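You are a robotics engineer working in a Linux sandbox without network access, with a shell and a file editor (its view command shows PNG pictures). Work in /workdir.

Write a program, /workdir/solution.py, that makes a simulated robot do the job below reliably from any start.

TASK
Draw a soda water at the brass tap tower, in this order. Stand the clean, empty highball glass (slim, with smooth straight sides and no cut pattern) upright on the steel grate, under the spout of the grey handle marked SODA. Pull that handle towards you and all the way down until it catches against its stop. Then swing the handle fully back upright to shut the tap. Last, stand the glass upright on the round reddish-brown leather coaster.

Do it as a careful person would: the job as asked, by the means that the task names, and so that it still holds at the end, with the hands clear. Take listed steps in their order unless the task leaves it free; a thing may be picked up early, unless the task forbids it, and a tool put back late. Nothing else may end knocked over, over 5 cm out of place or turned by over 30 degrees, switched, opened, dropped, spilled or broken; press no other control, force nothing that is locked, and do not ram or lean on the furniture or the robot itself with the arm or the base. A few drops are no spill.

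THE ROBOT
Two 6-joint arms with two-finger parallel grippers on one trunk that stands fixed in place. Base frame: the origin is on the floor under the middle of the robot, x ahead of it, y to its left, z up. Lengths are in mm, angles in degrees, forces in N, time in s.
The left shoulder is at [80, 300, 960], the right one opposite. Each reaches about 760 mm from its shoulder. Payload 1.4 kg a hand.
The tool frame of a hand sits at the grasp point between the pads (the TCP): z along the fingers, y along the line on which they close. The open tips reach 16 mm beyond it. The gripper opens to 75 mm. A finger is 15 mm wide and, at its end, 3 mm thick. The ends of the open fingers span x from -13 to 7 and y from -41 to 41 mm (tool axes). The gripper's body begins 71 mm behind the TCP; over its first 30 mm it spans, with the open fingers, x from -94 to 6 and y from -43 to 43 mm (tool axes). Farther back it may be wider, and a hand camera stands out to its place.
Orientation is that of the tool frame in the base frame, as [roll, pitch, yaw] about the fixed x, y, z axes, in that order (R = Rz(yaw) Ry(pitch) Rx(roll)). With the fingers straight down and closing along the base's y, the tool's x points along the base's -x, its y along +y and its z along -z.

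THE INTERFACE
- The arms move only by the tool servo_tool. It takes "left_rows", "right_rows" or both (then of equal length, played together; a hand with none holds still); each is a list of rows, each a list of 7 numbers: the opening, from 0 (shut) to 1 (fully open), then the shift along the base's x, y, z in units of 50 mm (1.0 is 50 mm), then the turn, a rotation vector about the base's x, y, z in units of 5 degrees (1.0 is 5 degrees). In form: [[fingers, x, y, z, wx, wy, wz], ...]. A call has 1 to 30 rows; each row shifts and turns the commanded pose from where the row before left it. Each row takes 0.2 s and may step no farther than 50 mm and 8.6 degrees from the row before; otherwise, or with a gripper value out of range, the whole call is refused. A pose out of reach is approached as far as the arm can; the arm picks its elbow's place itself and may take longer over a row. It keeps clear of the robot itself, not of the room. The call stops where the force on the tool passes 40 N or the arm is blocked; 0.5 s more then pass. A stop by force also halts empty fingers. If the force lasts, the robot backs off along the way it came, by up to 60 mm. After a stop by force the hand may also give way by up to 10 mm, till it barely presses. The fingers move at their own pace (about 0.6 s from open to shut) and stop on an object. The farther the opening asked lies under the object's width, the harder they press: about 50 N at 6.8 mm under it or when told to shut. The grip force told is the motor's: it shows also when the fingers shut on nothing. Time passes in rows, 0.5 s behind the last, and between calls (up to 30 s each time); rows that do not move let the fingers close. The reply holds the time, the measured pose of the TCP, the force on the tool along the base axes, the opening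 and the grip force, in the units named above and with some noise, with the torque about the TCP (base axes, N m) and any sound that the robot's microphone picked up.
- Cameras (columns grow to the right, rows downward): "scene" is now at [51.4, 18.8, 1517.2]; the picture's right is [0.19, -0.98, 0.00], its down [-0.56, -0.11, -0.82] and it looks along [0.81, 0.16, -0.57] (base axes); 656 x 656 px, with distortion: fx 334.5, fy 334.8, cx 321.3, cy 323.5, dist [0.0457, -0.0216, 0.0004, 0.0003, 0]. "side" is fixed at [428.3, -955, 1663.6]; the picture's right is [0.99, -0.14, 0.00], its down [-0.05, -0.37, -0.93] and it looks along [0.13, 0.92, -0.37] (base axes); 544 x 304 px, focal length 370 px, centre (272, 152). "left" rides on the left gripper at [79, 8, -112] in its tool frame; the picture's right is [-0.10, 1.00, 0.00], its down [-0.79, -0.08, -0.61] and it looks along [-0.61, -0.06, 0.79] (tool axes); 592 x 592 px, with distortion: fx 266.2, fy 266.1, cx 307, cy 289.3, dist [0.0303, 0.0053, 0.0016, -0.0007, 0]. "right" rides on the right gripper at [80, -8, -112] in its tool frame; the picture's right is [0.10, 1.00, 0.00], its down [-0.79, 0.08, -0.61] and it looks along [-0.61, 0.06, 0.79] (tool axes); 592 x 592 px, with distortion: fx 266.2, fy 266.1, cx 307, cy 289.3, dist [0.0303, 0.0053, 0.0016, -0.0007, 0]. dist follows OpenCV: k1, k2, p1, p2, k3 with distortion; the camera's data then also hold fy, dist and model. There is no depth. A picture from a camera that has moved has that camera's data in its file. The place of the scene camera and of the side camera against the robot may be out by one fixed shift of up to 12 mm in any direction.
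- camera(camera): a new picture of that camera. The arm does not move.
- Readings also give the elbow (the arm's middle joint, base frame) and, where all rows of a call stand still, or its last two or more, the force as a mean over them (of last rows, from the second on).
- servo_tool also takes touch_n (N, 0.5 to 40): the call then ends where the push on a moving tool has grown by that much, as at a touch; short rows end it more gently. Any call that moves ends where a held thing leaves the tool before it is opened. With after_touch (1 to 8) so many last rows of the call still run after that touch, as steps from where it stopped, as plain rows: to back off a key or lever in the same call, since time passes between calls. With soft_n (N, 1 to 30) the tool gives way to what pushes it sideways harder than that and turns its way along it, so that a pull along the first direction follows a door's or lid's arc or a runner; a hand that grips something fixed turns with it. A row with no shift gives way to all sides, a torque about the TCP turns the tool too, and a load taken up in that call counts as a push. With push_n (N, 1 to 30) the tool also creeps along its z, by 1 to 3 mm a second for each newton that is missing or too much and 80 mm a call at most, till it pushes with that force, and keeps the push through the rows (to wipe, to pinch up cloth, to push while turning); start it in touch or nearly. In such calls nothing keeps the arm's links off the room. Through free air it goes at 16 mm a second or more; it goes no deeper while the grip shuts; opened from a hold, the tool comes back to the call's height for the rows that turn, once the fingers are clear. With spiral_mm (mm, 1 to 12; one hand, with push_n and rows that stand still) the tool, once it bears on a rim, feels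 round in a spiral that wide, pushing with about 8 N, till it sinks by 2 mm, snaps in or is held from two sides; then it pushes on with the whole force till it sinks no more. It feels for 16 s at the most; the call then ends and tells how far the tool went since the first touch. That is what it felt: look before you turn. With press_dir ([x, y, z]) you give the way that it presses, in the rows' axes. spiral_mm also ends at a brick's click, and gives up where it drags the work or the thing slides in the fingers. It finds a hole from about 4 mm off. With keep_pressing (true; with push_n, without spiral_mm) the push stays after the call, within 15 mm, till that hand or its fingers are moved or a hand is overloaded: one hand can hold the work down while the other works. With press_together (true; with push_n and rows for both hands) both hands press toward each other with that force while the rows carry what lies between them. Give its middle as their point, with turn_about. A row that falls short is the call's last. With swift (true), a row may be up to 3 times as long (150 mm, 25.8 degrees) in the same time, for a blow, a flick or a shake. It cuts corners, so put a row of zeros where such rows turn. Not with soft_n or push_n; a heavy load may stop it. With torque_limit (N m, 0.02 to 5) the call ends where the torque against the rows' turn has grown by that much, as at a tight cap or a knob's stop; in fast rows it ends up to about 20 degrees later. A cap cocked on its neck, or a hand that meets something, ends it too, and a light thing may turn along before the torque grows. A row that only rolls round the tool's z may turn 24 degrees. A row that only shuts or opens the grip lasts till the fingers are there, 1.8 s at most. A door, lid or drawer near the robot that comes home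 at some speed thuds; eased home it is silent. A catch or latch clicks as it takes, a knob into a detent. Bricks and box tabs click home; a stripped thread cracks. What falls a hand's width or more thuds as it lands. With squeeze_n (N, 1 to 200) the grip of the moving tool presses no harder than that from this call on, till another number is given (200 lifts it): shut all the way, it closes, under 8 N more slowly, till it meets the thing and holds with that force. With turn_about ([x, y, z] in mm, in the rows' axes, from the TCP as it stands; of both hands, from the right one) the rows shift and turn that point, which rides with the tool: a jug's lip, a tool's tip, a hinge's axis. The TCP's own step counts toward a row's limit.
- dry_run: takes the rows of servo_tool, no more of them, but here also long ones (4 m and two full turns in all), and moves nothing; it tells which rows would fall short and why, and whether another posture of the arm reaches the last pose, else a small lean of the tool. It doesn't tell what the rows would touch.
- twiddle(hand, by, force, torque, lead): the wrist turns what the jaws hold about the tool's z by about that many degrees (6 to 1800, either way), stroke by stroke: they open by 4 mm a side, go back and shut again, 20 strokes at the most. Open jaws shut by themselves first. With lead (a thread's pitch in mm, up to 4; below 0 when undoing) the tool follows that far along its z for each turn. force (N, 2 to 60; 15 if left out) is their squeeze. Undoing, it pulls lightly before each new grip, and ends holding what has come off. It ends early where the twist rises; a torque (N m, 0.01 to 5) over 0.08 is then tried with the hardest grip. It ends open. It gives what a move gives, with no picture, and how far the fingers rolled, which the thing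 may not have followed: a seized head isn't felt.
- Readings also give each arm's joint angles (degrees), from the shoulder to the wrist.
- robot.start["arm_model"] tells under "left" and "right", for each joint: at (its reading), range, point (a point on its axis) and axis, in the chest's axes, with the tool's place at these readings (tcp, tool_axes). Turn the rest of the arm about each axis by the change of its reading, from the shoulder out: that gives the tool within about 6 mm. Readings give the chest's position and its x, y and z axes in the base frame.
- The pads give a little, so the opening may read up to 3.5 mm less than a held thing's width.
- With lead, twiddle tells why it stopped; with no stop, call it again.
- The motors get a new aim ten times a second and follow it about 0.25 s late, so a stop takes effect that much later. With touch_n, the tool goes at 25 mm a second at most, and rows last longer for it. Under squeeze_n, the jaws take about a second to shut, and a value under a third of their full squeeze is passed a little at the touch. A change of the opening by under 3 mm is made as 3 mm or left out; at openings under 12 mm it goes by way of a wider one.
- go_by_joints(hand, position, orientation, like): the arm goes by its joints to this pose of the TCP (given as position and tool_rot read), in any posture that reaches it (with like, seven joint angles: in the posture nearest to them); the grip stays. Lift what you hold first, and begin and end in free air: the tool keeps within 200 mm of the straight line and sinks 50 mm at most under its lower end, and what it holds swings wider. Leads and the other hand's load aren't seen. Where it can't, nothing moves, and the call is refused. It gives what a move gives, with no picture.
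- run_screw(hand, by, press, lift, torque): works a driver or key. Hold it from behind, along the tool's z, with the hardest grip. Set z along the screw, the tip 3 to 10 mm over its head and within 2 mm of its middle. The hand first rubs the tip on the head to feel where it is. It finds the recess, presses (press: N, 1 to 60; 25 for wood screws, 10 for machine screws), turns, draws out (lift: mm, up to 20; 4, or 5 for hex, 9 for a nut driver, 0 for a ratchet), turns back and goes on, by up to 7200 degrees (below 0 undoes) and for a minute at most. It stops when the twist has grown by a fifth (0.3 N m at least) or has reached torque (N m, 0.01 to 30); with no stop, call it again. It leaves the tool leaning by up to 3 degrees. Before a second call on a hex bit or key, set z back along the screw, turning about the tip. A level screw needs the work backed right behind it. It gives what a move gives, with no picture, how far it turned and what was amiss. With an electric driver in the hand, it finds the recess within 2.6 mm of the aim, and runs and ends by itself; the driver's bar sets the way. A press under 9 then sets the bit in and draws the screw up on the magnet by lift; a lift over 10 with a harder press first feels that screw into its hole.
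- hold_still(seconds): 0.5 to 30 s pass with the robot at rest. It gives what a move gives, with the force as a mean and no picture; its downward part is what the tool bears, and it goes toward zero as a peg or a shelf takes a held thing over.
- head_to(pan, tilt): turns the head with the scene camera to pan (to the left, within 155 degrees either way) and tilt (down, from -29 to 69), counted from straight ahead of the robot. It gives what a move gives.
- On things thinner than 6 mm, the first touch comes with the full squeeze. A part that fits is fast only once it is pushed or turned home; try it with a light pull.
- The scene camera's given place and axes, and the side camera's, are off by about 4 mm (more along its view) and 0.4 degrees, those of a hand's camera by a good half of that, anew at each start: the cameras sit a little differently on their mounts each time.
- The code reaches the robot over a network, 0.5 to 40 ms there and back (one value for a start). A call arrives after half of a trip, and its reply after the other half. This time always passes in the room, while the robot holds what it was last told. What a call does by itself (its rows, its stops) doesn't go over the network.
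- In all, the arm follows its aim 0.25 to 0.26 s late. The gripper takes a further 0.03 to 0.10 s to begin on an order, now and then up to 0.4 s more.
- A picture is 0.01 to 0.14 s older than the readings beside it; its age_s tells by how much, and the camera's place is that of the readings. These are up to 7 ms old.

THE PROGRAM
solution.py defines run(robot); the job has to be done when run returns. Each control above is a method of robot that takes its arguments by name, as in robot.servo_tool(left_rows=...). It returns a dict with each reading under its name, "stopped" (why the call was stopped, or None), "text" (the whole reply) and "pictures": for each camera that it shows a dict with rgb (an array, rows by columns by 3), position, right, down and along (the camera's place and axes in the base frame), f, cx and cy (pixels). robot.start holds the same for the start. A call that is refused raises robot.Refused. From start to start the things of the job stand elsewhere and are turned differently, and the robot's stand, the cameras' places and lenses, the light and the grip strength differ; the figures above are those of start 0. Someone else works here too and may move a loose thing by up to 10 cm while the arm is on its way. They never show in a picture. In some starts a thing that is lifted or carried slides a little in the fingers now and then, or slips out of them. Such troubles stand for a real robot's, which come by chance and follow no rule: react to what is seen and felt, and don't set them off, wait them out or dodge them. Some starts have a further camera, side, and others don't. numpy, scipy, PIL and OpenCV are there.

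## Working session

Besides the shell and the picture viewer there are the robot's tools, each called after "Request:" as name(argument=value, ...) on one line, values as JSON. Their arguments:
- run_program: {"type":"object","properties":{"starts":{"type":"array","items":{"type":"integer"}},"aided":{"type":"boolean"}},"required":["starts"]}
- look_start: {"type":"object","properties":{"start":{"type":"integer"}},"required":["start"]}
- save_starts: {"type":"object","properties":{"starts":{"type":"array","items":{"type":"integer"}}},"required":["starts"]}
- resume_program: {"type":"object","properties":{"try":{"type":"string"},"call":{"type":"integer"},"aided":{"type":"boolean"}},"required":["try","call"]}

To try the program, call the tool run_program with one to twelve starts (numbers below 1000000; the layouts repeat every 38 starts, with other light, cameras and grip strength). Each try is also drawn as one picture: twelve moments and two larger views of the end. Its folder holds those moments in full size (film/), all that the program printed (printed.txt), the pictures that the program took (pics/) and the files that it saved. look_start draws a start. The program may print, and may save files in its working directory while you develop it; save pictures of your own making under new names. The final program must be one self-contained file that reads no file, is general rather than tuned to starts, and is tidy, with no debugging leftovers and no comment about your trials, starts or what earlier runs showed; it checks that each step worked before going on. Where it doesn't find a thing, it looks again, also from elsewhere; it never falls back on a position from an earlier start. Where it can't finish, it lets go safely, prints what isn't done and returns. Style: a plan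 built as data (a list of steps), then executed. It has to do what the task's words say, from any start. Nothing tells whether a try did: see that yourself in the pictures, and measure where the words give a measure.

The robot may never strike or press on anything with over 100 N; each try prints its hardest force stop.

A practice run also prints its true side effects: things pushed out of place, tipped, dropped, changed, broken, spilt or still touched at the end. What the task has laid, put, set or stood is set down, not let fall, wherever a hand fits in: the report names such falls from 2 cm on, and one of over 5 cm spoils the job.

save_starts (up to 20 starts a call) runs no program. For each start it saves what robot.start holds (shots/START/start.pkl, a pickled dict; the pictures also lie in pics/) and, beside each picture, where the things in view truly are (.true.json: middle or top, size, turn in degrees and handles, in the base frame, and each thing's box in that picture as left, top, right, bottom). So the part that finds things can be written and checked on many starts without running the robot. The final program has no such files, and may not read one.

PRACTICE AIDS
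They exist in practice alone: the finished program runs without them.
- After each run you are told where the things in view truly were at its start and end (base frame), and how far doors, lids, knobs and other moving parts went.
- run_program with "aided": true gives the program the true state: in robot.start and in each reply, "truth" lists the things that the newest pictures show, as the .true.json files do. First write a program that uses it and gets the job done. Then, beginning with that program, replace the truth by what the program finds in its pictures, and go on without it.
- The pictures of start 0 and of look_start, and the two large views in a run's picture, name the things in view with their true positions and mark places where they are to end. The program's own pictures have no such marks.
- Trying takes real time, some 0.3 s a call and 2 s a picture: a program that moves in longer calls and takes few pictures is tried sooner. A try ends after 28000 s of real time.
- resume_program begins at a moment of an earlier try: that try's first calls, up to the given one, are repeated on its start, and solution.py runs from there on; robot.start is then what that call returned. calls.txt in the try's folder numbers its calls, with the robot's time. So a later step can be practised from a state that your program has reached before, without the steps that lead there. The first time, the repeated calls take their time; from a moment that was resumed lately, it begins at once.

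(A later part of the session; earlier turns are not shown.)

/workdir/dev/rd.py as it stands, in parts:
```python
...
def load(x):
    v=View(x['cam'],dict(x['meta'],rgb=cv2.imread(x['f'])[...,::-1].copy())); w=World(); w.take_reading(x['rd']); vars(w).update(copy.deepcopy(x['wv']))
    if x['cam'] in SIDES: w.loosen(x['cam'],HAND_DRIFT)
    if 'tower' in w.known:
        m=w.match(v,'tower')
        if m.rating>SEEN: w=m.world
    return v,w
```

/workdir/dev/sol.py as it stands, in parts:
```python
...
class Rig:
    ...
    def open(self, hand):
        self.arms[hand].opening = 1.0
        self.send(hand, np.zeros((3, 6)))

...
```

Request:
run_program(starts=[3012,3013,3014,3015,3016,3017,3018,3019,3020,3021,3028,3030])

```text
start 3012: the program ran to its end; ended at 209 s after 172 calls; force stops 0; side effects: none; picture: runs/034_start3012/film.png
truly, at the start (base frame, mm): highball glass middle [490.0, -104.0, 1023.0], turned -9.0 degrees; soda tap stand top [510.0, 120.0, 962.0], turned -90.0 degrees; soda tap middle [580.0, 120.0, 1324.0], turned to 0.0 degrees (shut 0.0, open 40.0); coaster middle [644.0, -263.0, 952.0], turned -61.0 degrees; glass washer power switch middle [345.0, -550.0, 854.0], turned to 36.0 degrees (shut 0.0, open 36.0); rinser star middle [460.0, 580.0, 975.0], slid to -0.0 (shut 0.0, open 8.0); napkin bundle middle [518.0, -637.0, 1040.0], turned 70.0 degrees; soda bottle middle [170.0, 570.0, 900.0], turned 90.0 degrees; water glass middle [550.0, -649.0, 1003.0], turned 90.0 degrees; tonic tap middle [580.0, 250.0, 1324.0], turned to 0.0 degrees (shut 0.0, open 40.0); pale ale tap middle [580.0, 380.0, 1324.0], turned to 0.0 degrees (shut 0.0, open 40.0); used shot glass middle [634.0, -394.0, 980.0],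 turned 127.0 degrees; used rocks glass middle [646.0, -461.0, 994.0], turned 114.0 degrees; whisky bottle middle [490.0, -804.0, 1077.0], turned 78.0 degrees
truly, at the end (base frame, mm): highball glass middle [646.0, -266.0, 1026.0], turned -32.0 degrees; soda tap stand top [510.0, 120.0, 962.0], turned -90.0 degrees; soda tap middle [580.0, 120.0, 1324.0], turned to -0.0 degrees (shut 0.0, open 40.0); coaster middle [644.0, -263.0, 952.0], turned -61.0 degrees; tonic tap middle [580.0, 250.0, 1324.0], turned to 0.0 degrees (shut 0.0, open 40.0); pale ale tap middle [580.0, 380.0, 1324.0], turned to 0.0 degrees (shut 0.0, open 40.0); rinser star middle [460.0, 580.0, 975.0], slid to -0.0 (shut 0.0, open 8.0); used shot glass middle [634.0, -394.0, 980.0], turned 127.0 degrees; napkin bundle middle [518.0, -637.0, 1040.0], turned 70.0 degrees; soda bottle middle [170.0, 570.0, 900.0], turned 90.0 degrees; used rocks glass middle [646.0, -461.0, 994.0], turned 114.0 degrees
truly, parts that move: soda tap turns from 0 (shut) to 40 (open) degrees: 0 at the start, 0 to 40 on the way, -0 at the end; glass washer power switch turns from 0 (shut) to 36 (open) degrees: 36 at the start, 36 to 36 on the way, 36 at the end; rinser star slides from 0 (shut) to 8 (open) mm: -0 at the start, -0 to -0 on the way, -0 at the end; tonic tap turns from 0 (shut) to 40 (open) degrees: 0 at the start, 0 to 0 on the way, 0 at the end; pale ale tap turns from 0 (shut) to 40 (open) degrees: 0 at the start, 0 to 0 on the way, 0 at the end
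The soda water stands on the coaster.

start 3013: the program ran to its end; ended at 188 s after 150 calls; force stops 0; side effects: none; picture: runs/034_start3013/film.png
truly, at the start (base frame, mm): highball glass middle [496.0, -52.0, 1023.0], turned 155.0 degrees; soda tap stand top [560.0, 170.0, 962.0], turned -90.0 degrees; soda tap middle [630.0, 170.0, 1324.0], turned to 0.0 degrees (shut 0.0, open 40.0); coaster middle [618.0, -24.0, 952.0], turned -112.0 degrees; glass washer power switch middle [395.0, -500.0, 854.0], turned to 36.0 degrees (shut 0.0, open 36.0); napkin bundle middle [568.0, -587.0, 1040.0], turned 70.0 degrees; soda bottle middle [220.0, 620.0, 900.0], turned 90.0 degrees; rinser star middle [510.0, 630.0, 975.0], slid to -0.0 (shut 0.0, open 8.0); water glass middle [600.0, -599.0, 1003.0], turned 90.0 degrees; whisky bottle middle [540.0, -754.0, 1077.0], turned 78.0 degrees; tonic tap middle [630.0, 300.0, 1324.0], turned to 0.0 degrees (shut 0.0, open 40.0); glass washer wash key middle [404.0, -830.0, 855.0], slid to -0.0 (shut 0.0, open 3.0)
truly, at the end (base frame, mm): highball glass middle [620.0, -30.0, 1026.0], turned 164.0 degrees; soda tap stand top [560.0, 170.0, 962.0], turned -90.0 degrees; soda tap middle [630.0, 170.0, 1324.0], turned to -0.0 degrees (shut 0.0, open 40.0); coaster middle [618.0, -24.0, 952.0], turned -112.0 degrees; tonic tap middle [630.0, 300.0, 1324.0], turned to 0.0 degrees (shut 0.0, open 40.0); pale ale tap middle [630.0, 430.0, 1324.0], turned to 0.0 degrees (shut 0.0, open 40.0); glass washer power switch middle [395.0, -500.0, 854.0], turned to 36.0 degrees (shut 0.0, open 36.0); napkin bundle middle [568.0, -587.0, 1040.0], turned 70.0 degrees; rinser star middle [510.0,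 630.0, 975.0], slid to -0.0 (shut 0.0, open 8.0); used shot glass middle [684.0, -344.0, 980.0], turned 127.0 degrees; soda bottle middle [220.0, 620.0, 900.0], turned 90.0 degrees
truly, parts that move: soda tap turns from 0 (shut) to 40 (open) degrees: 0 at the start, 0 to 40 on the way, -0 at the end; glass washer power switch turns from 0 (shut) to 36 (open) degrees: 36 at the start, 36 to 36 on the way, 36 at the end; rinser star slides from 0 (shut) to 8 (open) mm: -0 at the start, -0 to -0 on the way, -0 at the end; tonic tap turns from 0 (shut) to 40 (open) degrees: 0 at the start, 0 to 0 on the way, 0 at the end; glass washer wash key slides from 0 (shut) to 3 (open) mm: -0 at the start, -0 to -0 on the way, -0 at the end; pale ale tap turns from 0 (shut) to 40 (open) degrees: 0 at the start, 0 to 0 on the way, 0 at the end
The soda water stands on the coaster.

start 3014: the program ran to its end; ended at 254 s after 201 calls; force stops 0; side effects: none; picture: runs/034_start3014/film.png
truly, at the start (base frame, mm): highball glass middle [659.0, -62.0, 1023.0], turned -169.0 degrees; soda tap stand top [510.0, 120.0, 962.0], turned -90.0 degrees; soda tap middle [580.0, 120.0, 1324.0], turned to 0.0 degrees (shut 0.0, open 40.0); coaster middle [504.0, -176.0, 952.0], turned 20.0 degrees; glass washer power switch middle [345.0, -550.0, 854.0], turned to 36.0 degrees (shut 0.0, open 36.0); rinser star middle [460.0, 580.0, 975.0], slid to -0.0 (shut 0.0, open 8.0); napkin bundle middle [518.0, -637.0, 1040.0], turned 70.0 degrees; soda bottle middle [170.0, 570.0, 900.0], turned 90.0 degrees; water glass middle [550.0, -649.0, 1003.0], turned 90.0 degrees; tonic tap middle [580.0, 250.0, 1324.0], turned to 0.0 degrees (shut 0.0, open 40.0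); used shot glass middle [634.0, -394.0, 980.0], turned 127.0 degrees; pale ale tap middle [580.0, 380.0, 1324.0], turned to 0.0 degrees (shut 0.0, open 40.0); used rocks glass middle [646.0, -461.0, 994.0], turned 114.0 degrees; whisky bottle middle [490.0, -804.0, 1077.0], turned 78.0 degrees
truly, at the end (base frame, mm): highball glass middle [503.0, -175.0, 1026.0], turned -171.0 degrees; soda tap stand top [510.0, 120.0, 962.0], turned -90.0 degrees; soda tap middle [580.0, 120.0, 1324.0], turned to -0.0 degrees (shut 0.0, open 40.0); coaster middle [504.0, -176.0, 952.0], turned 20.0 degrees; tonic tap middle [580.0, 250.0, 1324.0], turned to 0.0 degrees (shut 0.0, open 40.0); pale ale tap middle [580.0, 380.0, 1324.0], turned to 0.0 degrees (shut 0.0, open 40.0); rinser star middle [460.0, 580.0, 975.0], slid to -0.0 (shut 0.0, open 8.0); used shot glass middle [634.0, -394.0, 980.0], turned 127.0 degrees; used rocks glass middle [646.0, -461.0, 994.0], turned 114.0 degrees; soda bottle middle [170.0, 570.0, 900.0], turned 90.0 degrees
truly, parts that move: soda tap turns from 0 (shut) to 40 (open) degrees: 0 at the start, 0 to 40 on the way, -0 at the end; glass washer power switch turns from 0 (shut) to 36 (open) degrees: 36 at the start, 36 to 36 on the way, 36 at the end; rinser star slides from 0 (shut) to 8 (open) mm: -0 at the start, -0 to -0 on the way, -0 at the end; tonic tap turns from 0 (shut) to 40 (open) degrees: 0 at the start, 0 to 0 on the way, 0 at the end; pale ale tap turns from 0 (shut) to 40 (open) degrees: 0 at the start, 0 to 0 on the way, 0 at the end
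Trying again: the glass has slid in the fingers.
The soda water stands on the coaster.

start 3015: the program ran to its end; ended at 191 s after 152 calls; force stops 0; side effects: none; picture: runs/034_start3015/film.png
truly, at the start (base frame, mm): highball glass middle [633.0, 1.0, 1023.0], turned -7.0 degrees; soda tap stand top [560.0, 170.0, 962.0], turned -90.0 degrees; soda tap middle [630.0, 170.0, 1324.0], turned to 0.0 degrees (shut 0.0, open 40.0); coaster middle [737.0, -22.0, 952.0], turned 53.0 degrees; glass washer power switch middle [395.0, -500.0, 854.0], turned to 36.0 degrees (shut 0.0, open 36.0); napkin bundle middle [568.0, -587.0, 1040.0], turned 70.0 degrees; soda bottle middle [220.0, 620.0, 900.0], turned 90.0 degrees; water glass middle [600.0, -599.0, 1003.0], turned 90.0 degrees; rinser star middle [510.0, 630.0, 975.0], slid to -0.0 (shut 0.0, open 8.0); whisky bottle middle [540.0, -754.0, 1077.0], turned 78.0 degrees; tonic tap middle [630.0, 300.0, 1324.0], turned to 0.0 degrees (shut 0.0, open 40.0); glass washer wash key middle [404.0, -830.0, 855.0], slid to -0.0 (shut 0.0, open 3.0)
truly, at the end (base frame, mm): highball glass middle [732.0, -22.0, 1026.0], turned -50.0 degrees; soda tap stand top [560.0, 170.0, 962.0], turned -90.0 degrees; soda tap middle [630.0, 170.0, 1324.0], turned to 0.0 degrees (shut 0.0, open 40.0); coaster middle [737.0, -22.0, 952.0], turned 53.0 degrees; tonic tap middle [630.0, 300.0, 1324.0], turned to 0.0 degrees (shut 0.0, open 40.0); pale ale tap middle [630.0, 430.0, 1324.0], turned to 0.0 degrees (shut 0.0, open 40.0); glass washer power switch middle [395.0, -500.0, 854.0], turned to 36.0 degrees (shut 0.0, open 36.0); napkin bundle middle [568.0, -587.0, 1040.0], turned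 70.0 degrees; rinser star middle [510.0, 630.0, 975.0], slid to -0.0 (shut 0.0, open 8.0); used shot glass middle [684.0, -344.0, 980.0], turned 127.0 degrees; soda bottle middle [220.0, 620.0, 900.0], turned 90.0 degrees
truly, parts that move: soda tap turns from 0 (shut) to 40 (open) degrees: 0 at the start, 0 to 40 on the way, 0 at the end; glass washer power switch turns from 0 (shut) to 36 (open) degrees: 36 at the start, 36 to 36 on the way, 36 at the end; rinser star slides from 0 (shut) to 8 (open) mm: -0 at the start, -0 to -0 on the way, -0 at the end; tonic tap turns from 0 (shut) to 40 (open) degrees: 0 at the start, 0 to 0 on the way, 0 at the end; glass washer wash key slides from 0 (shut) to 3 (open) mm: -0 at the start, -0 to -0 on the way, -0 at the end; pale ale tap turns from 0 (shut) to 40 (open) degrees: 0 at the start, 0 to 0 on the way, 0 at the end
The soda water stands on the coaster.

start 3016: the program ran to its end; ended at 204 s after 160 calls; force stops 0; side effects: none; picture: runs/034_start3016/film.png
truly, at the start (base frame, mm): highball glass middle [510.0, -86.0, 1023.0], turned 107.0 degrees; soda tap stand top [560.0, 170.0, 962.0], turned -90.0 degrees; soda tap middle [630.0, 170.0, 1324.0], turned to 0.0 degrees (shut 0.0, open 40.0); coaster middle [770.0, -61.0, 952.0], turned -127.0 degrees; glass washer power switch middle [395.0, -500.0, 854.0], turned to 36.0 degrees (shut 0.0, open 36.0); napkin bundle middle [568.0, -587.0, 1040.0], turned 70.0 degrees; soda bottle middle [220.0, 620.0, 900.0], turned 90.0 degrees; rinser star middle [510.0, 630.0, 975.0], slid to -0.0 (shut 0.0, open 8.0); water glass middle [600.0, -599.0, 1003.0], turned 90.0 degrees; whisky bottle middle [540.0, -754.0, 1077.0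], turned 78.0 degrees; tonic tap middle [630.0, 300.0, 1324.0], turned to 0.0 degrees (shut 0.0, open 40.0); glass washer wash key middle [404.0, -830.0, 855.0], slid to -0.0 (shut 0.0, open 3.0); pale ale tap middle [630.0, 430.0, 1324.0], turned to 0.0 degrees (shut 0.0, open 40.0)
truly, at the end (base frame, mm): highball glass middle [765.0, -65.0, 1026.0], turned 85.0 degrees; soda tap stand top [560.0, 170.0, 962.0], turned -90.0 degrees; soda tap middle [630.0, 170.0, 1324.0], turned to 0.0 degrees (shut 0.0, open 40.0); coaster middle [770.0, -61.0, 952.0], turned -127.0 degrees; tonic tap middle [630.0, 300.0, 1324.0], turned to 0.0 degrees (shut 0.0, open 40.0); pale ale tap middle [630.0, 430.0, 1324.0], turned to 0.0 degrees (shut 0.0, open 40.0); glass washer power switch middle [395.0, -500.0, 854.0], turned to 36.0 degrees (shut 0.0, open 36.0); napkin bundle middle [568.0, -587.0, 1040.0], turned 70.0 degrees; soda bottle middle [220.0, 620.0, 900.0], turned 90.0 degrees; used shot glass middle [684.0, -344.0, 980.0], turned 127.0 degrees
truly, parts that move: soda tap turns from 0 (shut) to 40 (open) degrees: 0 at the start, 0 to 40 on the way, 0 at the end; glass washer power switch turns from 0 (shut) to 36 (open) degrees: 36 at the start, 36 to 36 on the way, 36 at the end; rinser star slides from 0 (shut) to 8 (open) mm: -0 at the start, -0 to -0 on the way, -0 at the end; tonic tap turns from 0 (shut) to 40 (open) degrees: 0 at the start, 0 to 0 on the way, 0 at the end; glass washer wash key slides from 0 (shut) to 3 (open) mm: -0 at the start, -0 to -0 on the way, -0 at the end; pale ale tap turns from 0 (shut) to 40 (open) degrees: 0 at the start, 0 to 0 on the way, 0 at the end
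The soda water stands on the coaster.

start 3017: the program ran to its end; ended at 200 s after 160 calls; force stops 0; side effects: none; picture: runs/034_start3017/film.png
truly, at the start (base frame, mm): highball glass middle [522.0, -49.0, 1023.0], turned 166.0 degrees; soda tap stand top [560.0, 170.0, 962.0], turned -90.0 degrees; soda tap middle [630.0, 170.0, 1324.0], turned to 0.0 degrees (shut 0.0, open 40.0); coaster middle [638.0, -190.0, 952.0], turned -66.0 degrees; glass washer power switch middle [395.0, -500.0, 854.0], turned to 36.0 degrees (shut 0.0, open 36.0); napkin bundle middle [568.0, -587.0, 1040.0], turned 70.0 degrees; soda bottle middle [220.0, 620.0, 900.0], turned 90.0 degrees; water glass middle [600.0, -599.0, 1003.0], turned 90.0 degrees; rinser star middle [510.0, 630.0, 975.0], slid to -0.0 (shut 0.0, open 8.0); whisky bottle middle [540.0, -754.0, 1077.0], turned 78.0 degrees; tonic tap middle [630.0, 300.0, 1324.0], turned to 0.0 degrees (shut 0.0, open 40.0); glass washer wash key middle [404.0, -830.0, 855.0], slid to -0.0 (shut 0.0, open 3.0)
truly, at the end (base frame, mm): highball glass middle [642.0, -187.0, 1026.0], turned 151.0 degrees; soda tap stand top [560.0, 170.0, 962.0], turned -90.0 degrees; soda tap middle [630.0, 170.0, 1324.0], turned to 0.3 degrees (shut 0.0, open 40.0); coaster middle [638.0, -190.0, 952.0], turned -66.0 degrees; tonic tap middle [630.0, 300.0, 1324.0], turned to 0.0 degrees (shut 0.0, open 40.0); pale ale tap middle [630.0, 430.0, 1324.0], turned to 0.0 degrees (shut 0.0, open 40.0); glass washer power switch middle [395.0, -500.0, 854.0], turned to 36.0 degrees (shut 0.0, open 36.0); napkin bundle middle [568.0, -587.0, 1040.0], turned 70.0 degrees; used shot glass middle [684.0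, -344.0, 980.0], turned 127.0 degrees; rinser star middle [510.0, 630.0, 975.0], slid to -0.0 (shut 0.0, open 8.0); soda bottle middle [220.0, 620.0, 900.0], turned 90.0 degrees
truly, parts that move: soda tap turns from 0 (shut) to 40 (open) degrees: 0 at the start, 0 to 40 on the way, 0.3 at the end; glass washer power switch turns from 0 (shut) to 36 (open) degrees: 36 at the start, 36 to 36 on the way, 36 at the end; rinser star slides from 0 (shut) to 8 (open) mm: -0 at the start, -0 to -0 on the way, -0 at the end; tonic tap turns from 0 (shut) to 40 (open) degrees: 0 at the start, 0 to 0 on the way, 0 at the end; glass washer wash key slides from 0 (shut) to 3 (open) mm: -0 at the start, -0 to -0 on the way, -0 at the end; pale ale tap turns from 0 (shut) to 40 (open) degrees: 0 at the start, 0 to 0 on the way, 0 at the end
The soda water stands on the coaster.

start 3018: the program ran to its end; ended at 203 s after 159 calls; force stops 0; side effects: none; picture: runs/034_start3018/film.png
truly, at the start (base frame, mm): highball glass middle [615.0, -98.0, 1023.0], turned -167.0 degrees; soda tap stand top [560.0, 120.0, 962.0], turned -90.0 degrees; soda tap middle [630.0, 120.0, 1324.0], turned to 0.0 degrees (shut 0.0, open 40.0); coaster middle [509.0, -195.0, 952.0], turned -111.0 degrees; glass washer power switch middle [395.0, -550.0, 854.0], turned to 36.0 degrees (shut 0.0, open 36.0); soda bottle middle [220.0, 570.0, 900.0], turned 90.0 degrees; rinser star middle [510.0, 580.0, 975.0], slid to -0.0 (shut 0.0, open 8.0); napkin bundle middle [568.0, -637.0, 1040.0], turned 70.0 degrees; water glass middle [600.0, -649.0, 1003.0], turned 90.0 degrees; tonic tap middle [630.0, 250.0, 1324.0], turned to 0.0 degrees (shut 0.0, open 40.0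); pale ale tap middle [630.0, 380.0, 1324.0], turned to 0.0 degrees (shut 0.0, open 40.0)
truly, at the end (base frame, mm): highball glass middle [514.0, -190.0, 1026.0], turned -174.0 degrees; soda tap stand top [560.0, 120.0, 962.0], turned -90.0 degrees; soda tap middle [630.0, 120.0, 1324.0], turned to 0.0 degrees (shut 0.0, open 40.0); coaster middle [509.0, -195.0, 952.0], turned -111.0 degrees; tonic tap middle [630.0, 250.0, 1324.0], turned to 0.0 degrees (shut 0.0, open 40.0); pale ale tap middle [630.0, 380.0, 1324.0], turned to 0.0 degrees (shut 0.0, open 40.0); rinser star middle [510.0, 580.0, 975.0], slid to -0.0 (shut 0.0, open 8.0); soda bottle middle [220.0, 570.0, 900.0], turned 90.0 degrees; used shot glass middle [684.0, -394.0, 980.0], turned 127.0 degrees; napkin bundle middle [568.0, -637.0, 1040.0], turned 70.0 degrees
truly, parts that move: soda tap turns from 0 (shut) to 40 (open) degrees: 0 at the start, 0 to 40 on the way, 0 at the end; glass washer power switch turns from 0 (shut) to 36 (open) degrees: 36 at the start, 36 to 36 on the way, 36 at the end; rinser star slides from 0 (shut) to 8 (open) mm: -0 at the start, -0 to -0 on the way, -0 at the end; tonic tap turns from 0 (shut) to 40 (open) degrees: 0 at the start, 0 to 0 on the way, 0 at the end; pale ale tap turns from 0 (shut) to 40 (open) degrees: 0 at the start, 0 to 0 on the way, 0 at the end
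The soda water stands on the coaster.

start 3019: the program ran to its end; ended at 190 s after 146 calls; force stops 0; side effects: none; picture: runs/034_start3019/film.png
truly, at the start (base frame, mm): highball glass middle [442.0, -51.0, 1023.0], turned 138.0 degrees; soda tap stand top [510.0, 120.0, 962.0], turned -90.0 degrees; soda tap middle [580.0, 120.0, 1324.0], turned to 0.0 degrees (shut 0.0, open 40.0); coaster middle [640.0, -18.0, 952.0], turned 71.0 degrees; glass washer power switch middle [345.0, -550.0, 854.0], turned to 36.0 degrees (shut 0.0, open 36.0); rinser star middle [460.0, 580.0, 975.0], slid to -0.0 (shut 0.0, open 8.0); napkin bundle middle [518.0, -637.0, 1040.0], turned 70.0 degrees; soda bottle middle [170.0, 570.0, 900.0], turned 90.0 degrees; water glass middle [550.0, -649.0, 1003.0], turned 90.0 degrees; tonic tap middle [580.0, 250.0, 1324.0], turned to 0.0 degrees (shut 0.0, open 40.0); pale ale tap middle [580.0, 380.0, 1324.0], turned to 0.0 degrees (shut 0.0, open 40.0); used shot glass middle [634.0, -394.0, 980.0], turned 127.0 degrees; used rocks glass middle [646.0, -461.0, 994.0], turned 114.0 degrees; whisky bottle middle [490.0, -804.0, 1077.0], turned 78.0 degrees
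truly, at the end (base frame, mm): highball glass middle [642.0, -18.0, 1026.0], turned 139.0 degrees; soda tap stand top [510.0, 120.0, 962.0], turned -90.0 degrees; soda tap middle [580.0, 120.0, 1324.0], turned to 0.0 degrees (shut 0.0, open 40.0); coaster middle [640.0, -18.0, 952.0], turned 71.0 degrees; tonic tap middle [580.0, 250.0, 1324.0], turned to 0.0 degrees (shut 0.0, open 40.0); pale ale tap middle [580.0, 380.0, 1324.0], turned to 0.0 degrees (shut 0.0, open 40.0); rinser star middle [460.0, 580.0, 975.0], slid to -0.0 (shut 0.0, open 8.0); used shot glass middle [634.0, -394.0, 980.0], turned 127.0 degrees; glass washer power switch middle [345.0, -550.0, 854.0], turned to 36.0 degrees (shut 0.0, open 36.0); napkin bundle middle [518.0, -637.0, 1040.0], turned 70.0 degrees; soda bottle middle [170.0, 570.0, 900.0], turned 90.0 degrees; used rocks glass middle [646.0, -461.0, 994.0], turned 114.0 degrees
truly, parts that move: soda tap turns from 0 (shut) to 40 (open) degrees: 0 at the start, 0 to 40 on the way, 0 at the end; glass washer power switch turns from 0 (shut) to 36 (open) degrees: 36 at the start, 36 to 36 on the way, 36 at the end; rinser star slides from 0 (shut) to 8 (open) mm: -0 at the start, -0 to -0 on the way, -0 at the end; tonic tap turns from 0 (shut) to 40 (open) degrees: 0 at the start, 0 to 0 on the way, 0 at the end; pale ale tap turns from 0 (shut) to 40 (open) degrees: 0 at the start, 0 to 0 on the way, 0 at the end
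The soda water stands on the coaster.

start 3020: the program ran to its end; ended at 184 s after 151 calls; force stops 0; side effects: none; picture: runs/034_start3020/film.png
truly, at the start (base frame, mm): highball glass middle [478.0, 144.0, 1023.0], turned -62.0 degrees; soda tap stand top [560.0, 270.0, 962.0], turned -90.0 degrees; soda tap middle [630.0, 270.0, 1324.0], turned to 0.0 degrees (shut 0.0, open 40.0); coaster middle [593.0, -36.0, 952.0], turned 21.0 degrees; glass washer power switch middle [395.0, -400.0, 854.0], turned to 36.0 degrees (shut 0.0, open 36.0); napkin bundle middle [568.0, -487.0, 1040.0], turned 70.0 degrees; whisky bottle middle [540.0, -654.0, 1077.0], turned 78.0 degrees; glass washer wash key middle [404.0, -730.0, 855.0], slid to -0.0 (shut 0.0, open 3.0); water glass middle [600.0, -499.0, 1003.0], turned 90.0 degrees; glass washer drain key middle [404.0, -810.0, 855.0], slid to -0.0 (shut 0.0, open 3.0); whisky bottle middle [547.0, -755.0, 1076.0], turned 80.0 degrees; tonic tap middle [630.0, 400.0, 1324.0], turned to 0.0 degrees (shut 0.0, open 40.0)
truly, at the end (base frame, mm): highball glass middle [592.0, -39.0, 1026.0], turned -74.0 degrees; soda tap stand top [560.0, 270.0, 962.0], turned -90.0 degrees; soda tap middle [630.0, 270.0, 1324.0], turned to 0.0 degrees (shut 0.0, open 40.0); coaster middle [593.0, -36.0, 952.0], turned 21.0 degrees; napkin bundle middle [568.0, -487.0, 1040.0], turned 70.0 degrees; glass washer power switch middle [395.0, -400.0, 854.0], turned to 36.0 degrees (shut 0.0, open 36.0); tonic tap middle [630.0, 400.0, 1324.0], turned to 0.0 degrees (shut 0.0, open 40.0); water glass middle [600.0, -499.0, 1003.0], turned 90.0 degrees; pale ale tap middle [630.0, 530.0, 1324.0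], turned to 0.0 degrees (shut 0.0, open 40.0); used shot glass middle [684.0, -244.0, 980.0], turned 127.0 degrees; used rocks glass middle [696.0, -311.0, 994.0], turned 114.0 degrees
truly, parts that move: soda tap turns from 0 (shut) to 40 (open) degrees: 0 at the start, 0 to 40 on the way, 0 at the end; glass washer power switch turns from 0 (shut) to 36 (open) degrees: 36 at the start, 36 to 36 on the way, 36 at the end; glass washer wash key slides from 0 (shut) to 3 (open) mm: -0 at the start, -0 to -0 on the way, -0 at the end; glass washer drain key slides from 0 (shut) to 3 (open) mm: -0 at the start, -0 to -0 on the way, -0 at the end; tonic tap turns from 0 (shut) to 40 (open) degrees: 0 at the start, 0 to 0 on the way, 0 at the end; pale ale tap turns from 0 (shut) to 40 (open) degrees: 0 at the start, 0 to 0 on the way, 0 at the end
The soda water stands on the coaster.

start 3021: the program ran to its end; ended at 252 s after 187 calls; force stops 0; side effects: none; picture: runs/034_start3021/film.png
truly, at the start (base frame, mm): highball glass middle [437.0, -41.0, 1023.0], turned 26.0 degrees; soda tap stand top [510.0, 120.0, 962.0], turned -90.0 degrees; soda tap middle [580.0, 120.0, 1324.0], turned to 0.0 degrees (shut 0.0, open 40.0); coaster middle [683.0, -77.0, 952.0], turned -74.0 degrees; glass washer power switch middle [345.0, -550.0, 854.0], turned to 36.0 degrees (shut 0.0, open 36.0); rinser star middle [460.0, 580.0, 975.0], slid to -0.0 (shut 0.0, open 8.0); napkin bundle middle [518.0, -637.0, 1040.0], turned 70.0 degrees; soda bottle middle [170.0, 570.0, 900.0], turned 90.0 degrees; water glass middle [550.0, -649.0, 1003.0], turned 90.0 degrees; tonic tap middle [580.0, 250.0, 1324.0], turned to 0.0 degrees (shut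 0.0, open 40.0); pale ale tap middle [580.0, 380.0, 1324.0], turned to 0.0 degrees (shut 0.0, open 40.0); used shot glass middle [634.0, -394.0, 980.0], turned 127.0 degrees; used rocks glass middle [646.0, -461.0, 994.0], turned 114.0 degrees; whisky bottle middle [490.0, -804.0, 1077.0], turned 78.0 degrees
truly, at the end (base frame, mm): highball glass middle [682.0, -77.0, 1026.0], turned 19.0 degrees; soda tap stand top [510.0, 120.0, 962.0], turned -90.0 degrees; soda tap middle [580.0, 120.0, 1324.0], turned to -0.0 degrees (shut 0.0, open 40.0); coaster middle [683.0, -77.0, 952.0], turned -74.0 degrees; tonic tap middle [580.0, 250.0, 1324.0], turned to 0.0 degrees (shut 0.0, open 40.0); pale ale tap middle [580.0, 380.0, 1324.0], turned to 0.0 degrees (shut 0.0, open 40.0); rinser star middle [460.0, 580.0, 975.0], slid to -0.0 (shut 0.0, open 8.0); used shot glass middle [634.0, -394.0, 980.0], turned 127.0 degrees; napkin bundle middle [518.0, -637.0, 1040.0], turned 70.0 degrees; glass washer power switch middle [345.0, -550.0, 854.0], turned to 36.0 degrees (shut 0.0, open 36.0); soda bottle middle [170.0, 570.0, 900.0], turned 90.0 degrees; used rocks glass middle [646.0, -461.0, 994.0], turned 114.0 degrees
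truly, parts that move: soda tap turns from 0 (shut) to 40 (open) degrees: 0 at the start, 0 to 40 on the way, -0 at the end; glass washer power switch turns from 0 (shut) to 36 (open) degrees: 36 at the start, 36 to 36 on the way, 36 at the end; rinser star slides from 0 (shut) to 8 (open) mm: -0 at the start, -0 to -0 on the way, -0 at the end; tonic tap turns from 0 (shut) to 40 (open) degrees: 0 at the start, 0 to 0 on the way, 0 at the end; pale ale tap turns from 0 (shut) to 40 (open) degrees: 0 at the start, 0 to 0 on the way, 0 at the end
Trying again: the glass has slid in the fingers.
Trying again: the glass is not where it was.
The soda water stands on the coaster.

start 3028: the program ran to its end; ended at 190 s after 149 calls; force stops 0; side effects: none; picture: runs/034_start3028/film.png
truly, at the start (base frame, mm): highball glass middle [470.0, -101.0, 1023.0], turned 171.0 degrees; soda tap stand top [560.0, 120.0, 962.0], turned -90.0 degrees; soda tap middle [630.0, 120.0, 1324.0], turned to 0.0 degrees (shut 0.0, open 40.0); coaster middle [715.0, -10.0, 952.0], turned 3.0 degrees; glass washer power switch middle [395.0, -550.0, 854.0], turned to 36.0 degrees (shut 0.0, open 36.0); soda bottle middle [220.0, 570.0, 900.0], turned 90.0 degrees; rinser star middle [510.0, 580.0, 975.0], slid to -0.0 (shut 0.0, open 8.0); napkin bundle middle [568.0, -637.0, 1040.0], turned 70.0 degrees; water glass middle [600.0, -649.0, 1003.0], turned 90.0 degrees; tonic tap middle [630.0, 250.0, 1324.0], turned to 0.0 degrees (shut 0.0, open 40.0); pale ale tap middle [630.0, 380.0, 1324.0], turned to 0.0 degrees (shut 0.0, open 40.0)
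truly, at the end (base frame, mm): highball glass middle [711.0, -11.0, 1026.0], turned -178.0 degrees; soda tap stand top [560.0, 120.0, 962.0], turned -90.0 degrees; soda tap middle [630.0, 120.0, 1324.0], turned to 0.0 degrees (shut 0.0, open 40.0); coaster middle [715.0, -10.0, 952.0], turned 3.0 degrees; tonic tap middle [630.0, 250.0, 1324.0], turned to 0.0 degrees (shut 0.0, open 40.0); pale ale tap middle [630.0, 380.0, 1324.0], turned to 0.0 degrees (shut 0.0, open 40.0); rinser star middle [510.0, 580.0, 975.0], slid to -0.0 (shut 0.0, open 8.0); soda bottle middle [220.0, 570.0, 900.0], turned 90.0 degrees; glass washer power switch middle [395.0, -550.0, 854.0], turned to 36.0 degrees (shut 0.0, open 36.0); napkin bundle middle [568.0, -637.0, 1040.0], turned 70.0 degrees
truly, parts that move: soda tap turns from 0 (shut) to 40 (open) degrees: 0 at the start, 0 to 40 on the way, 0 at the end; glass washer power switch turns from 0 (shut) to 36 (open) degrees: 36 at the start, 36 to 36 on the way, 36 at the end; rinser star slides from 0 (shut) to 8 (open) mm: -0 at the start, -0 to -0 on the way, -0 at the end; tonic tap turns from 0 (shut) to 40 (open) degrees: 0 at the start, 0 to 0 on the way, 0 at the end; pale ale tap turns from 0 (shut) to 40 (open) degrees: 0 at the start, 0 to 0 on the way, 0 at the end
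The soda water stands on the coaster.

start 3030: the program ran to its end; ended at 203 s after 159 calls; force stops 0; side effects: none; picture: runs/034_start3030/film.png
truly, at the start (base frame, mm): highball glass middle [463.0, -62.0, 1023.0], turned -159.0 degrees; soda tap stand top [560.0, 170.0, 962.0], turned -90.0 degrees; soda tap middle [630.0, 170.0, 1324.0], turned to 0.0 degrees (shut 0.0, open 40.0); coaster middle [729.0, 37.0, 952.0], turned 27.0 degrees; glass washer power switch middle [395.0, -500.0, 854.0], turned to 36.0 degrees (shut 0.0, open 36.0); napkin bundle middle [568.0, -587.0, 1040.0], turned 70.0 degrees; soda bottle middle [220.0, 620.0, 900.0], turned 90.0 degrees; water glass middle [600.0, -599.0, 1003.0], turned 90.0 degrees; rinser star middle [510.0, 630.0, 975.0], slid to -0.0 (shut 0.0, open 8.0); whisky bottle middle [540.0, -754.0, 1077.0], turned 78.0 degrees; glass washer wash key middle [404.0, -830.0, 855.0], slid to -0.0 (shut 0.0, open 3.0); tonic tap middle [630.0, 300.0, 1324.0], turned to 0.0 degrees (shut 0.0, open 40.0)
truly, at the end (base frame, mm): highball glass middle [720.0, 40.0, 1026.0], turned -121.0 degrees; soda tap stand top [560.0, 170.0, 962.0], turned -90.0 degrees; soda tap middle [630.0, 170.0, 1324.0], turned to 0.0 degrees (shut 0.0, open 40.0); coaster middle [729.0, 37.0, 952.0], turned 27.0 degrees; tonic tap middle [630.0, 300.0, 1324.0], turned to 0.0 degrees (shut 0.0, open 40.0); pale ale tap middle [630.0, 430.0, 1324.0], turned to 0.0 degrees (shut 0.0, open 40.0); glass washer power switch middle [395.0, -500.0, 854.0], turned to 36.0 degrees (shut 0.0, open 36.0); napkin bundle middle [568.0, -587.0, 1040.0], turned 70.0 degrees; used shot glass middle [684.0, -344.0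, 980.0], turned 127.0 degrees
truly, parts that move: soda tap turns from 0 (shut) to 40 (open) degrees: 0 at the start, 0 to 40 on the way, 0 at the end; glass washer power switch turns from 0 (shut) to 36 (open) degrees: 36 at the start, 36 to 36 on the way, 36 at the end; rinser star slides from 0 (shut) to 8 (open) mm: -0 at the start, -0 to -0 on the way, -0 at the end; glass washer wash key slides from 0 (shut) to 3 (open) mm: -0 at the start, -0 to -0 on the way, -0 at the end; tonic tap turns from 0 (shut) to 40 (open) degrees: 0 at the start, 0 to 0 on the way, 0 at the end; pale ale tap turns from 0 (shut) to 40 (open) degrees: 0 at the start, 0 to 0 on the way, 0 at the end
The soda water stands on the coaster.
```

```bash
cd /workdir
python3 - <<'E'
import glob,json,os,sys,numpy as np,cv2
tiles=[]
for run in sorted(glob.glob('runs/03[34]_start*')):
    s=int(run.split('start')[1])
    T={t['name']:t for f in glob.glob(f'shots/{s%38}/pics/*.true.json') for t in json.load(open(f))['things']}
    goal=np.array(T['soda tap stand']['top'])
    calls=[l.split() for l in open(run+'/calls.txt')]
    hold=next(i for i,c in enumerate(calls) if c[-1]=='hold_still')
    ncam=sum(c[-1]=='camera' for c in calls[:hold])
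    pics=[p for p in sorted(glob.glob(run+'/pics/*.png')) if not os.path.basename(p).startswith('000')]
    p=[p for p in pics[ncam:] if 'scene' in p][1]
    c=json.load(open(p[:-4]+'.json')); im=cv2.imread(p)
    R=np.array([c['right'],c['down'],c['along']]); q=R@(goal-np.array(c['position']))
    u,v=c['cx']+c['f']*q[0]/q[2],c['cy']+c['f']*q[1]/q[2]
    x,y=int(u)-35,int(v)-115
    t=cv2.resize(im[y:y+135,x:x+70],None,fx=2.7,fy=2.7,interpolation=cv2.INTER_CUBIC)
    cv2.drawMarker(t,(int((u-x)*2.7),int((v-y)*2.7)),(0,255,0),cv2.MARKER_CROSS,9,1)
    cv2.putText(t,str(s),(3,14),0,.5,(0,255,255),1); tiles.append(t)
cv2.imwrite('dev/grate24.png',np.vstack([np.hstack(tiles[i:i+8]) for i in(0,8,16)]))
E
grep hold_still runs/034_start3021/calls.txt
```

```text
108 154.4 s hold_still
```

View /workdir/dev/grate24.png

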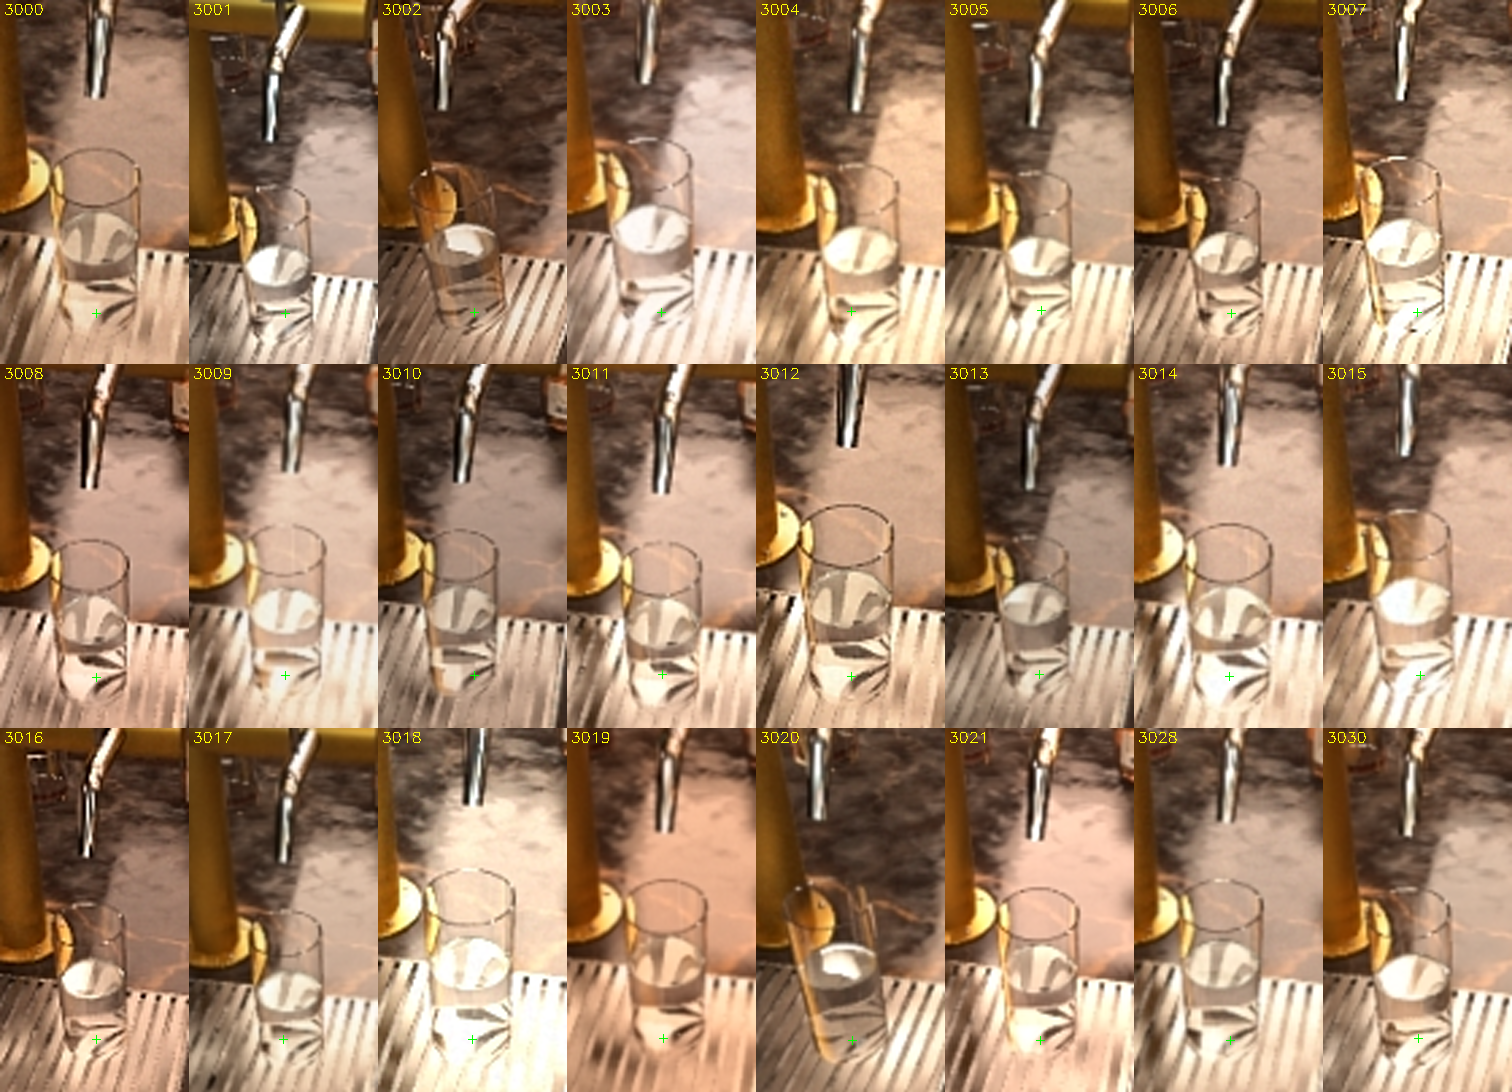

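View /workdir/runs/034_start3021/film.png

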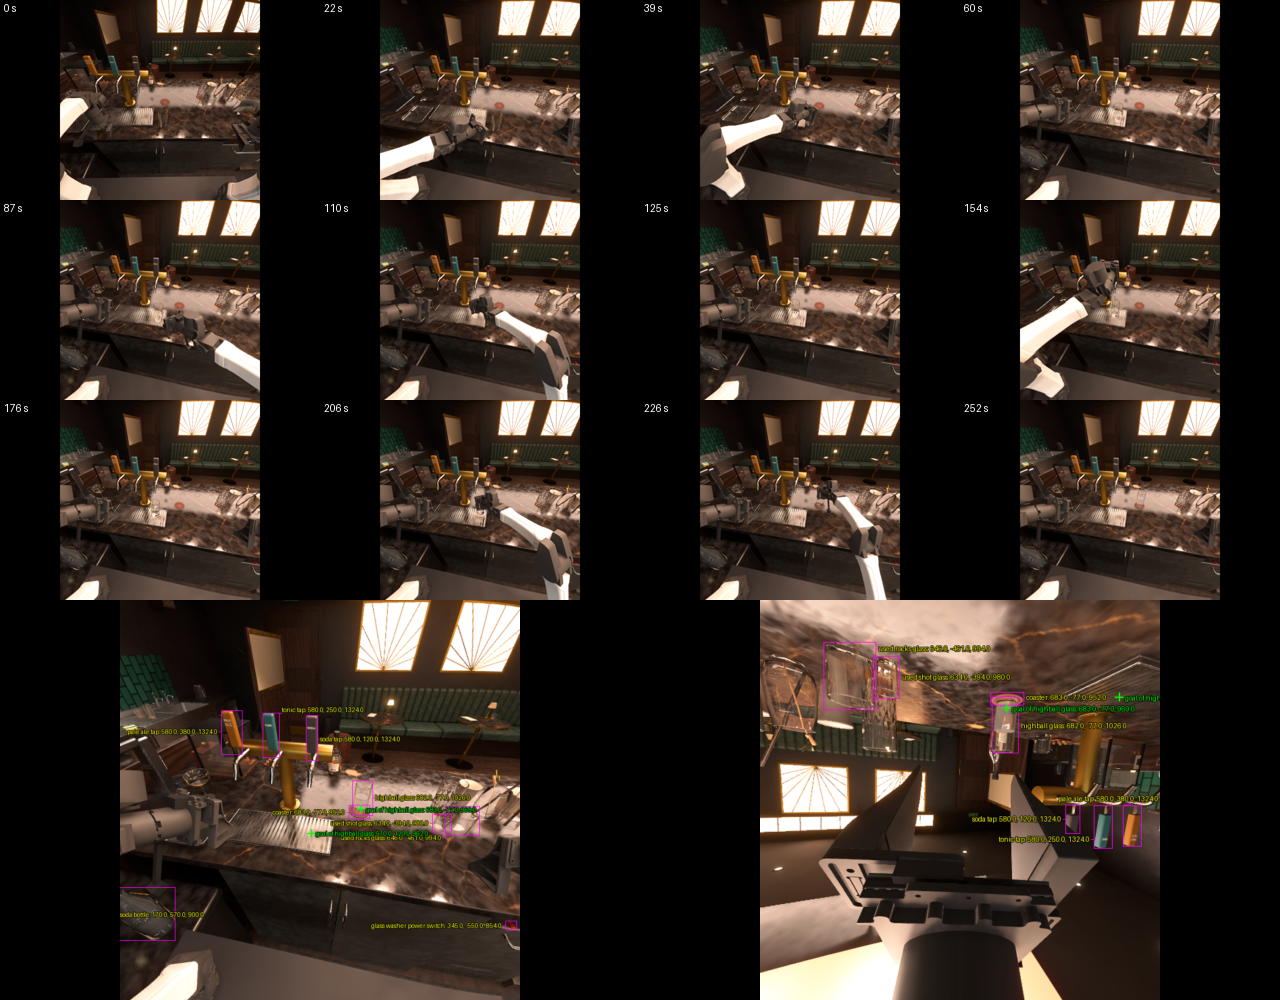

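```bash
cd /workdir; python3 - <<'E'
import glob,json,os,numpy as np,cv2
run='runs/034_start3021'; tiles=[]
for p in sorted(glob.glob(run+'/pics/*scene.png'))[2:6]:
    c=json.load(open(p[:-4]+'.json')); im=cv2.imread(p)
    R=np.array([c['right'],c['down'],c['along']]); q=R@(np.array([460,0,1000.])-np.array(c['position']))
    x,y=int(c['cx']+c['f']*q[0]/q[2])-90,int(c['cy']+c['f']*q[1]/q[2])-80
    t=cv2.resize(im[y:y+160,x:x+180],None,fx=2.2,fy=2.2,interpolation=cv2.INTER_CUBIC)
    cv2.putText(t,os.path.basename(p),(3,14),0,.5,(0,255,255),1); tiles.append(t)
cv2.imwrite('dev/m3021.png',np.hstack(tiles))
E
md5sum solution.py dev/final_v3.py runs/034_start3030/solution.py; sed -n 1,30p solution.py; grep -n "open(\|truth\|pickle\|print(" solution.py; awk '{ if (length>m) m=length } END {print m}' solution.py
```

```text
9461456980468f17092414a8d8456adb  solution.py
9461456980468f17092414a8d8456adb  dev/final_v3.py
9461456980468f17092414a8d8456adb  runs/034_start3030/solution.py
"""Draws a soda water: glass under the spout, tap open, tap shut, glass on the coaster.

The outlines of the tower, the glass and the coaster are matched to the edges in the
pictures. One Kalman filter keeps their places together with the errors of the cameras
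and of the arms' readings, and every move is made in those corrected terms.

Lengths are in mm, angles in degrees, forces in N and times in s.
"""
import copy
import itertools
from collections import namedtuple

import cv2
import numpy as np
from scipy.ndimage import map_coordinates
from scipy.spatial.transform import Rotation

# ---------------------------------------------------------------------------- geometry

X, Y, Z = np.eye(3)


def length(vectors):
    return np.linalg.norm(vectors, axis=-1)


def unit(vectors):
    return vectors / length(vectors)[..., None]


1022:    def open(self, hand):
1154:                print(f"Trying again: {upset}.")
1224:        self.open(hand)
1243:                self.open(hand)
1262:                print(f"Trying again: {upset}.")
1319:            self.open(hand)
1362:            print(f"Stopped: {trouble}. Not done: {'; '.join(left.words for left in PLAN[number:])}.")
1366:                print(f"The hands could not be cleared: {further}.")
1368:    print("The soda water stands on the coaster.")
113
```

View /workdir/dev/m3021.png

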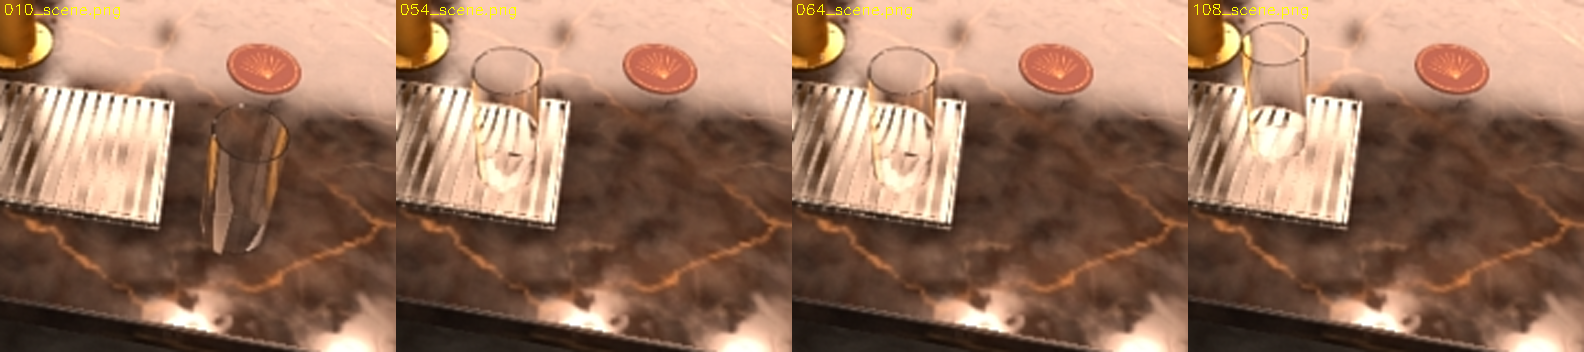

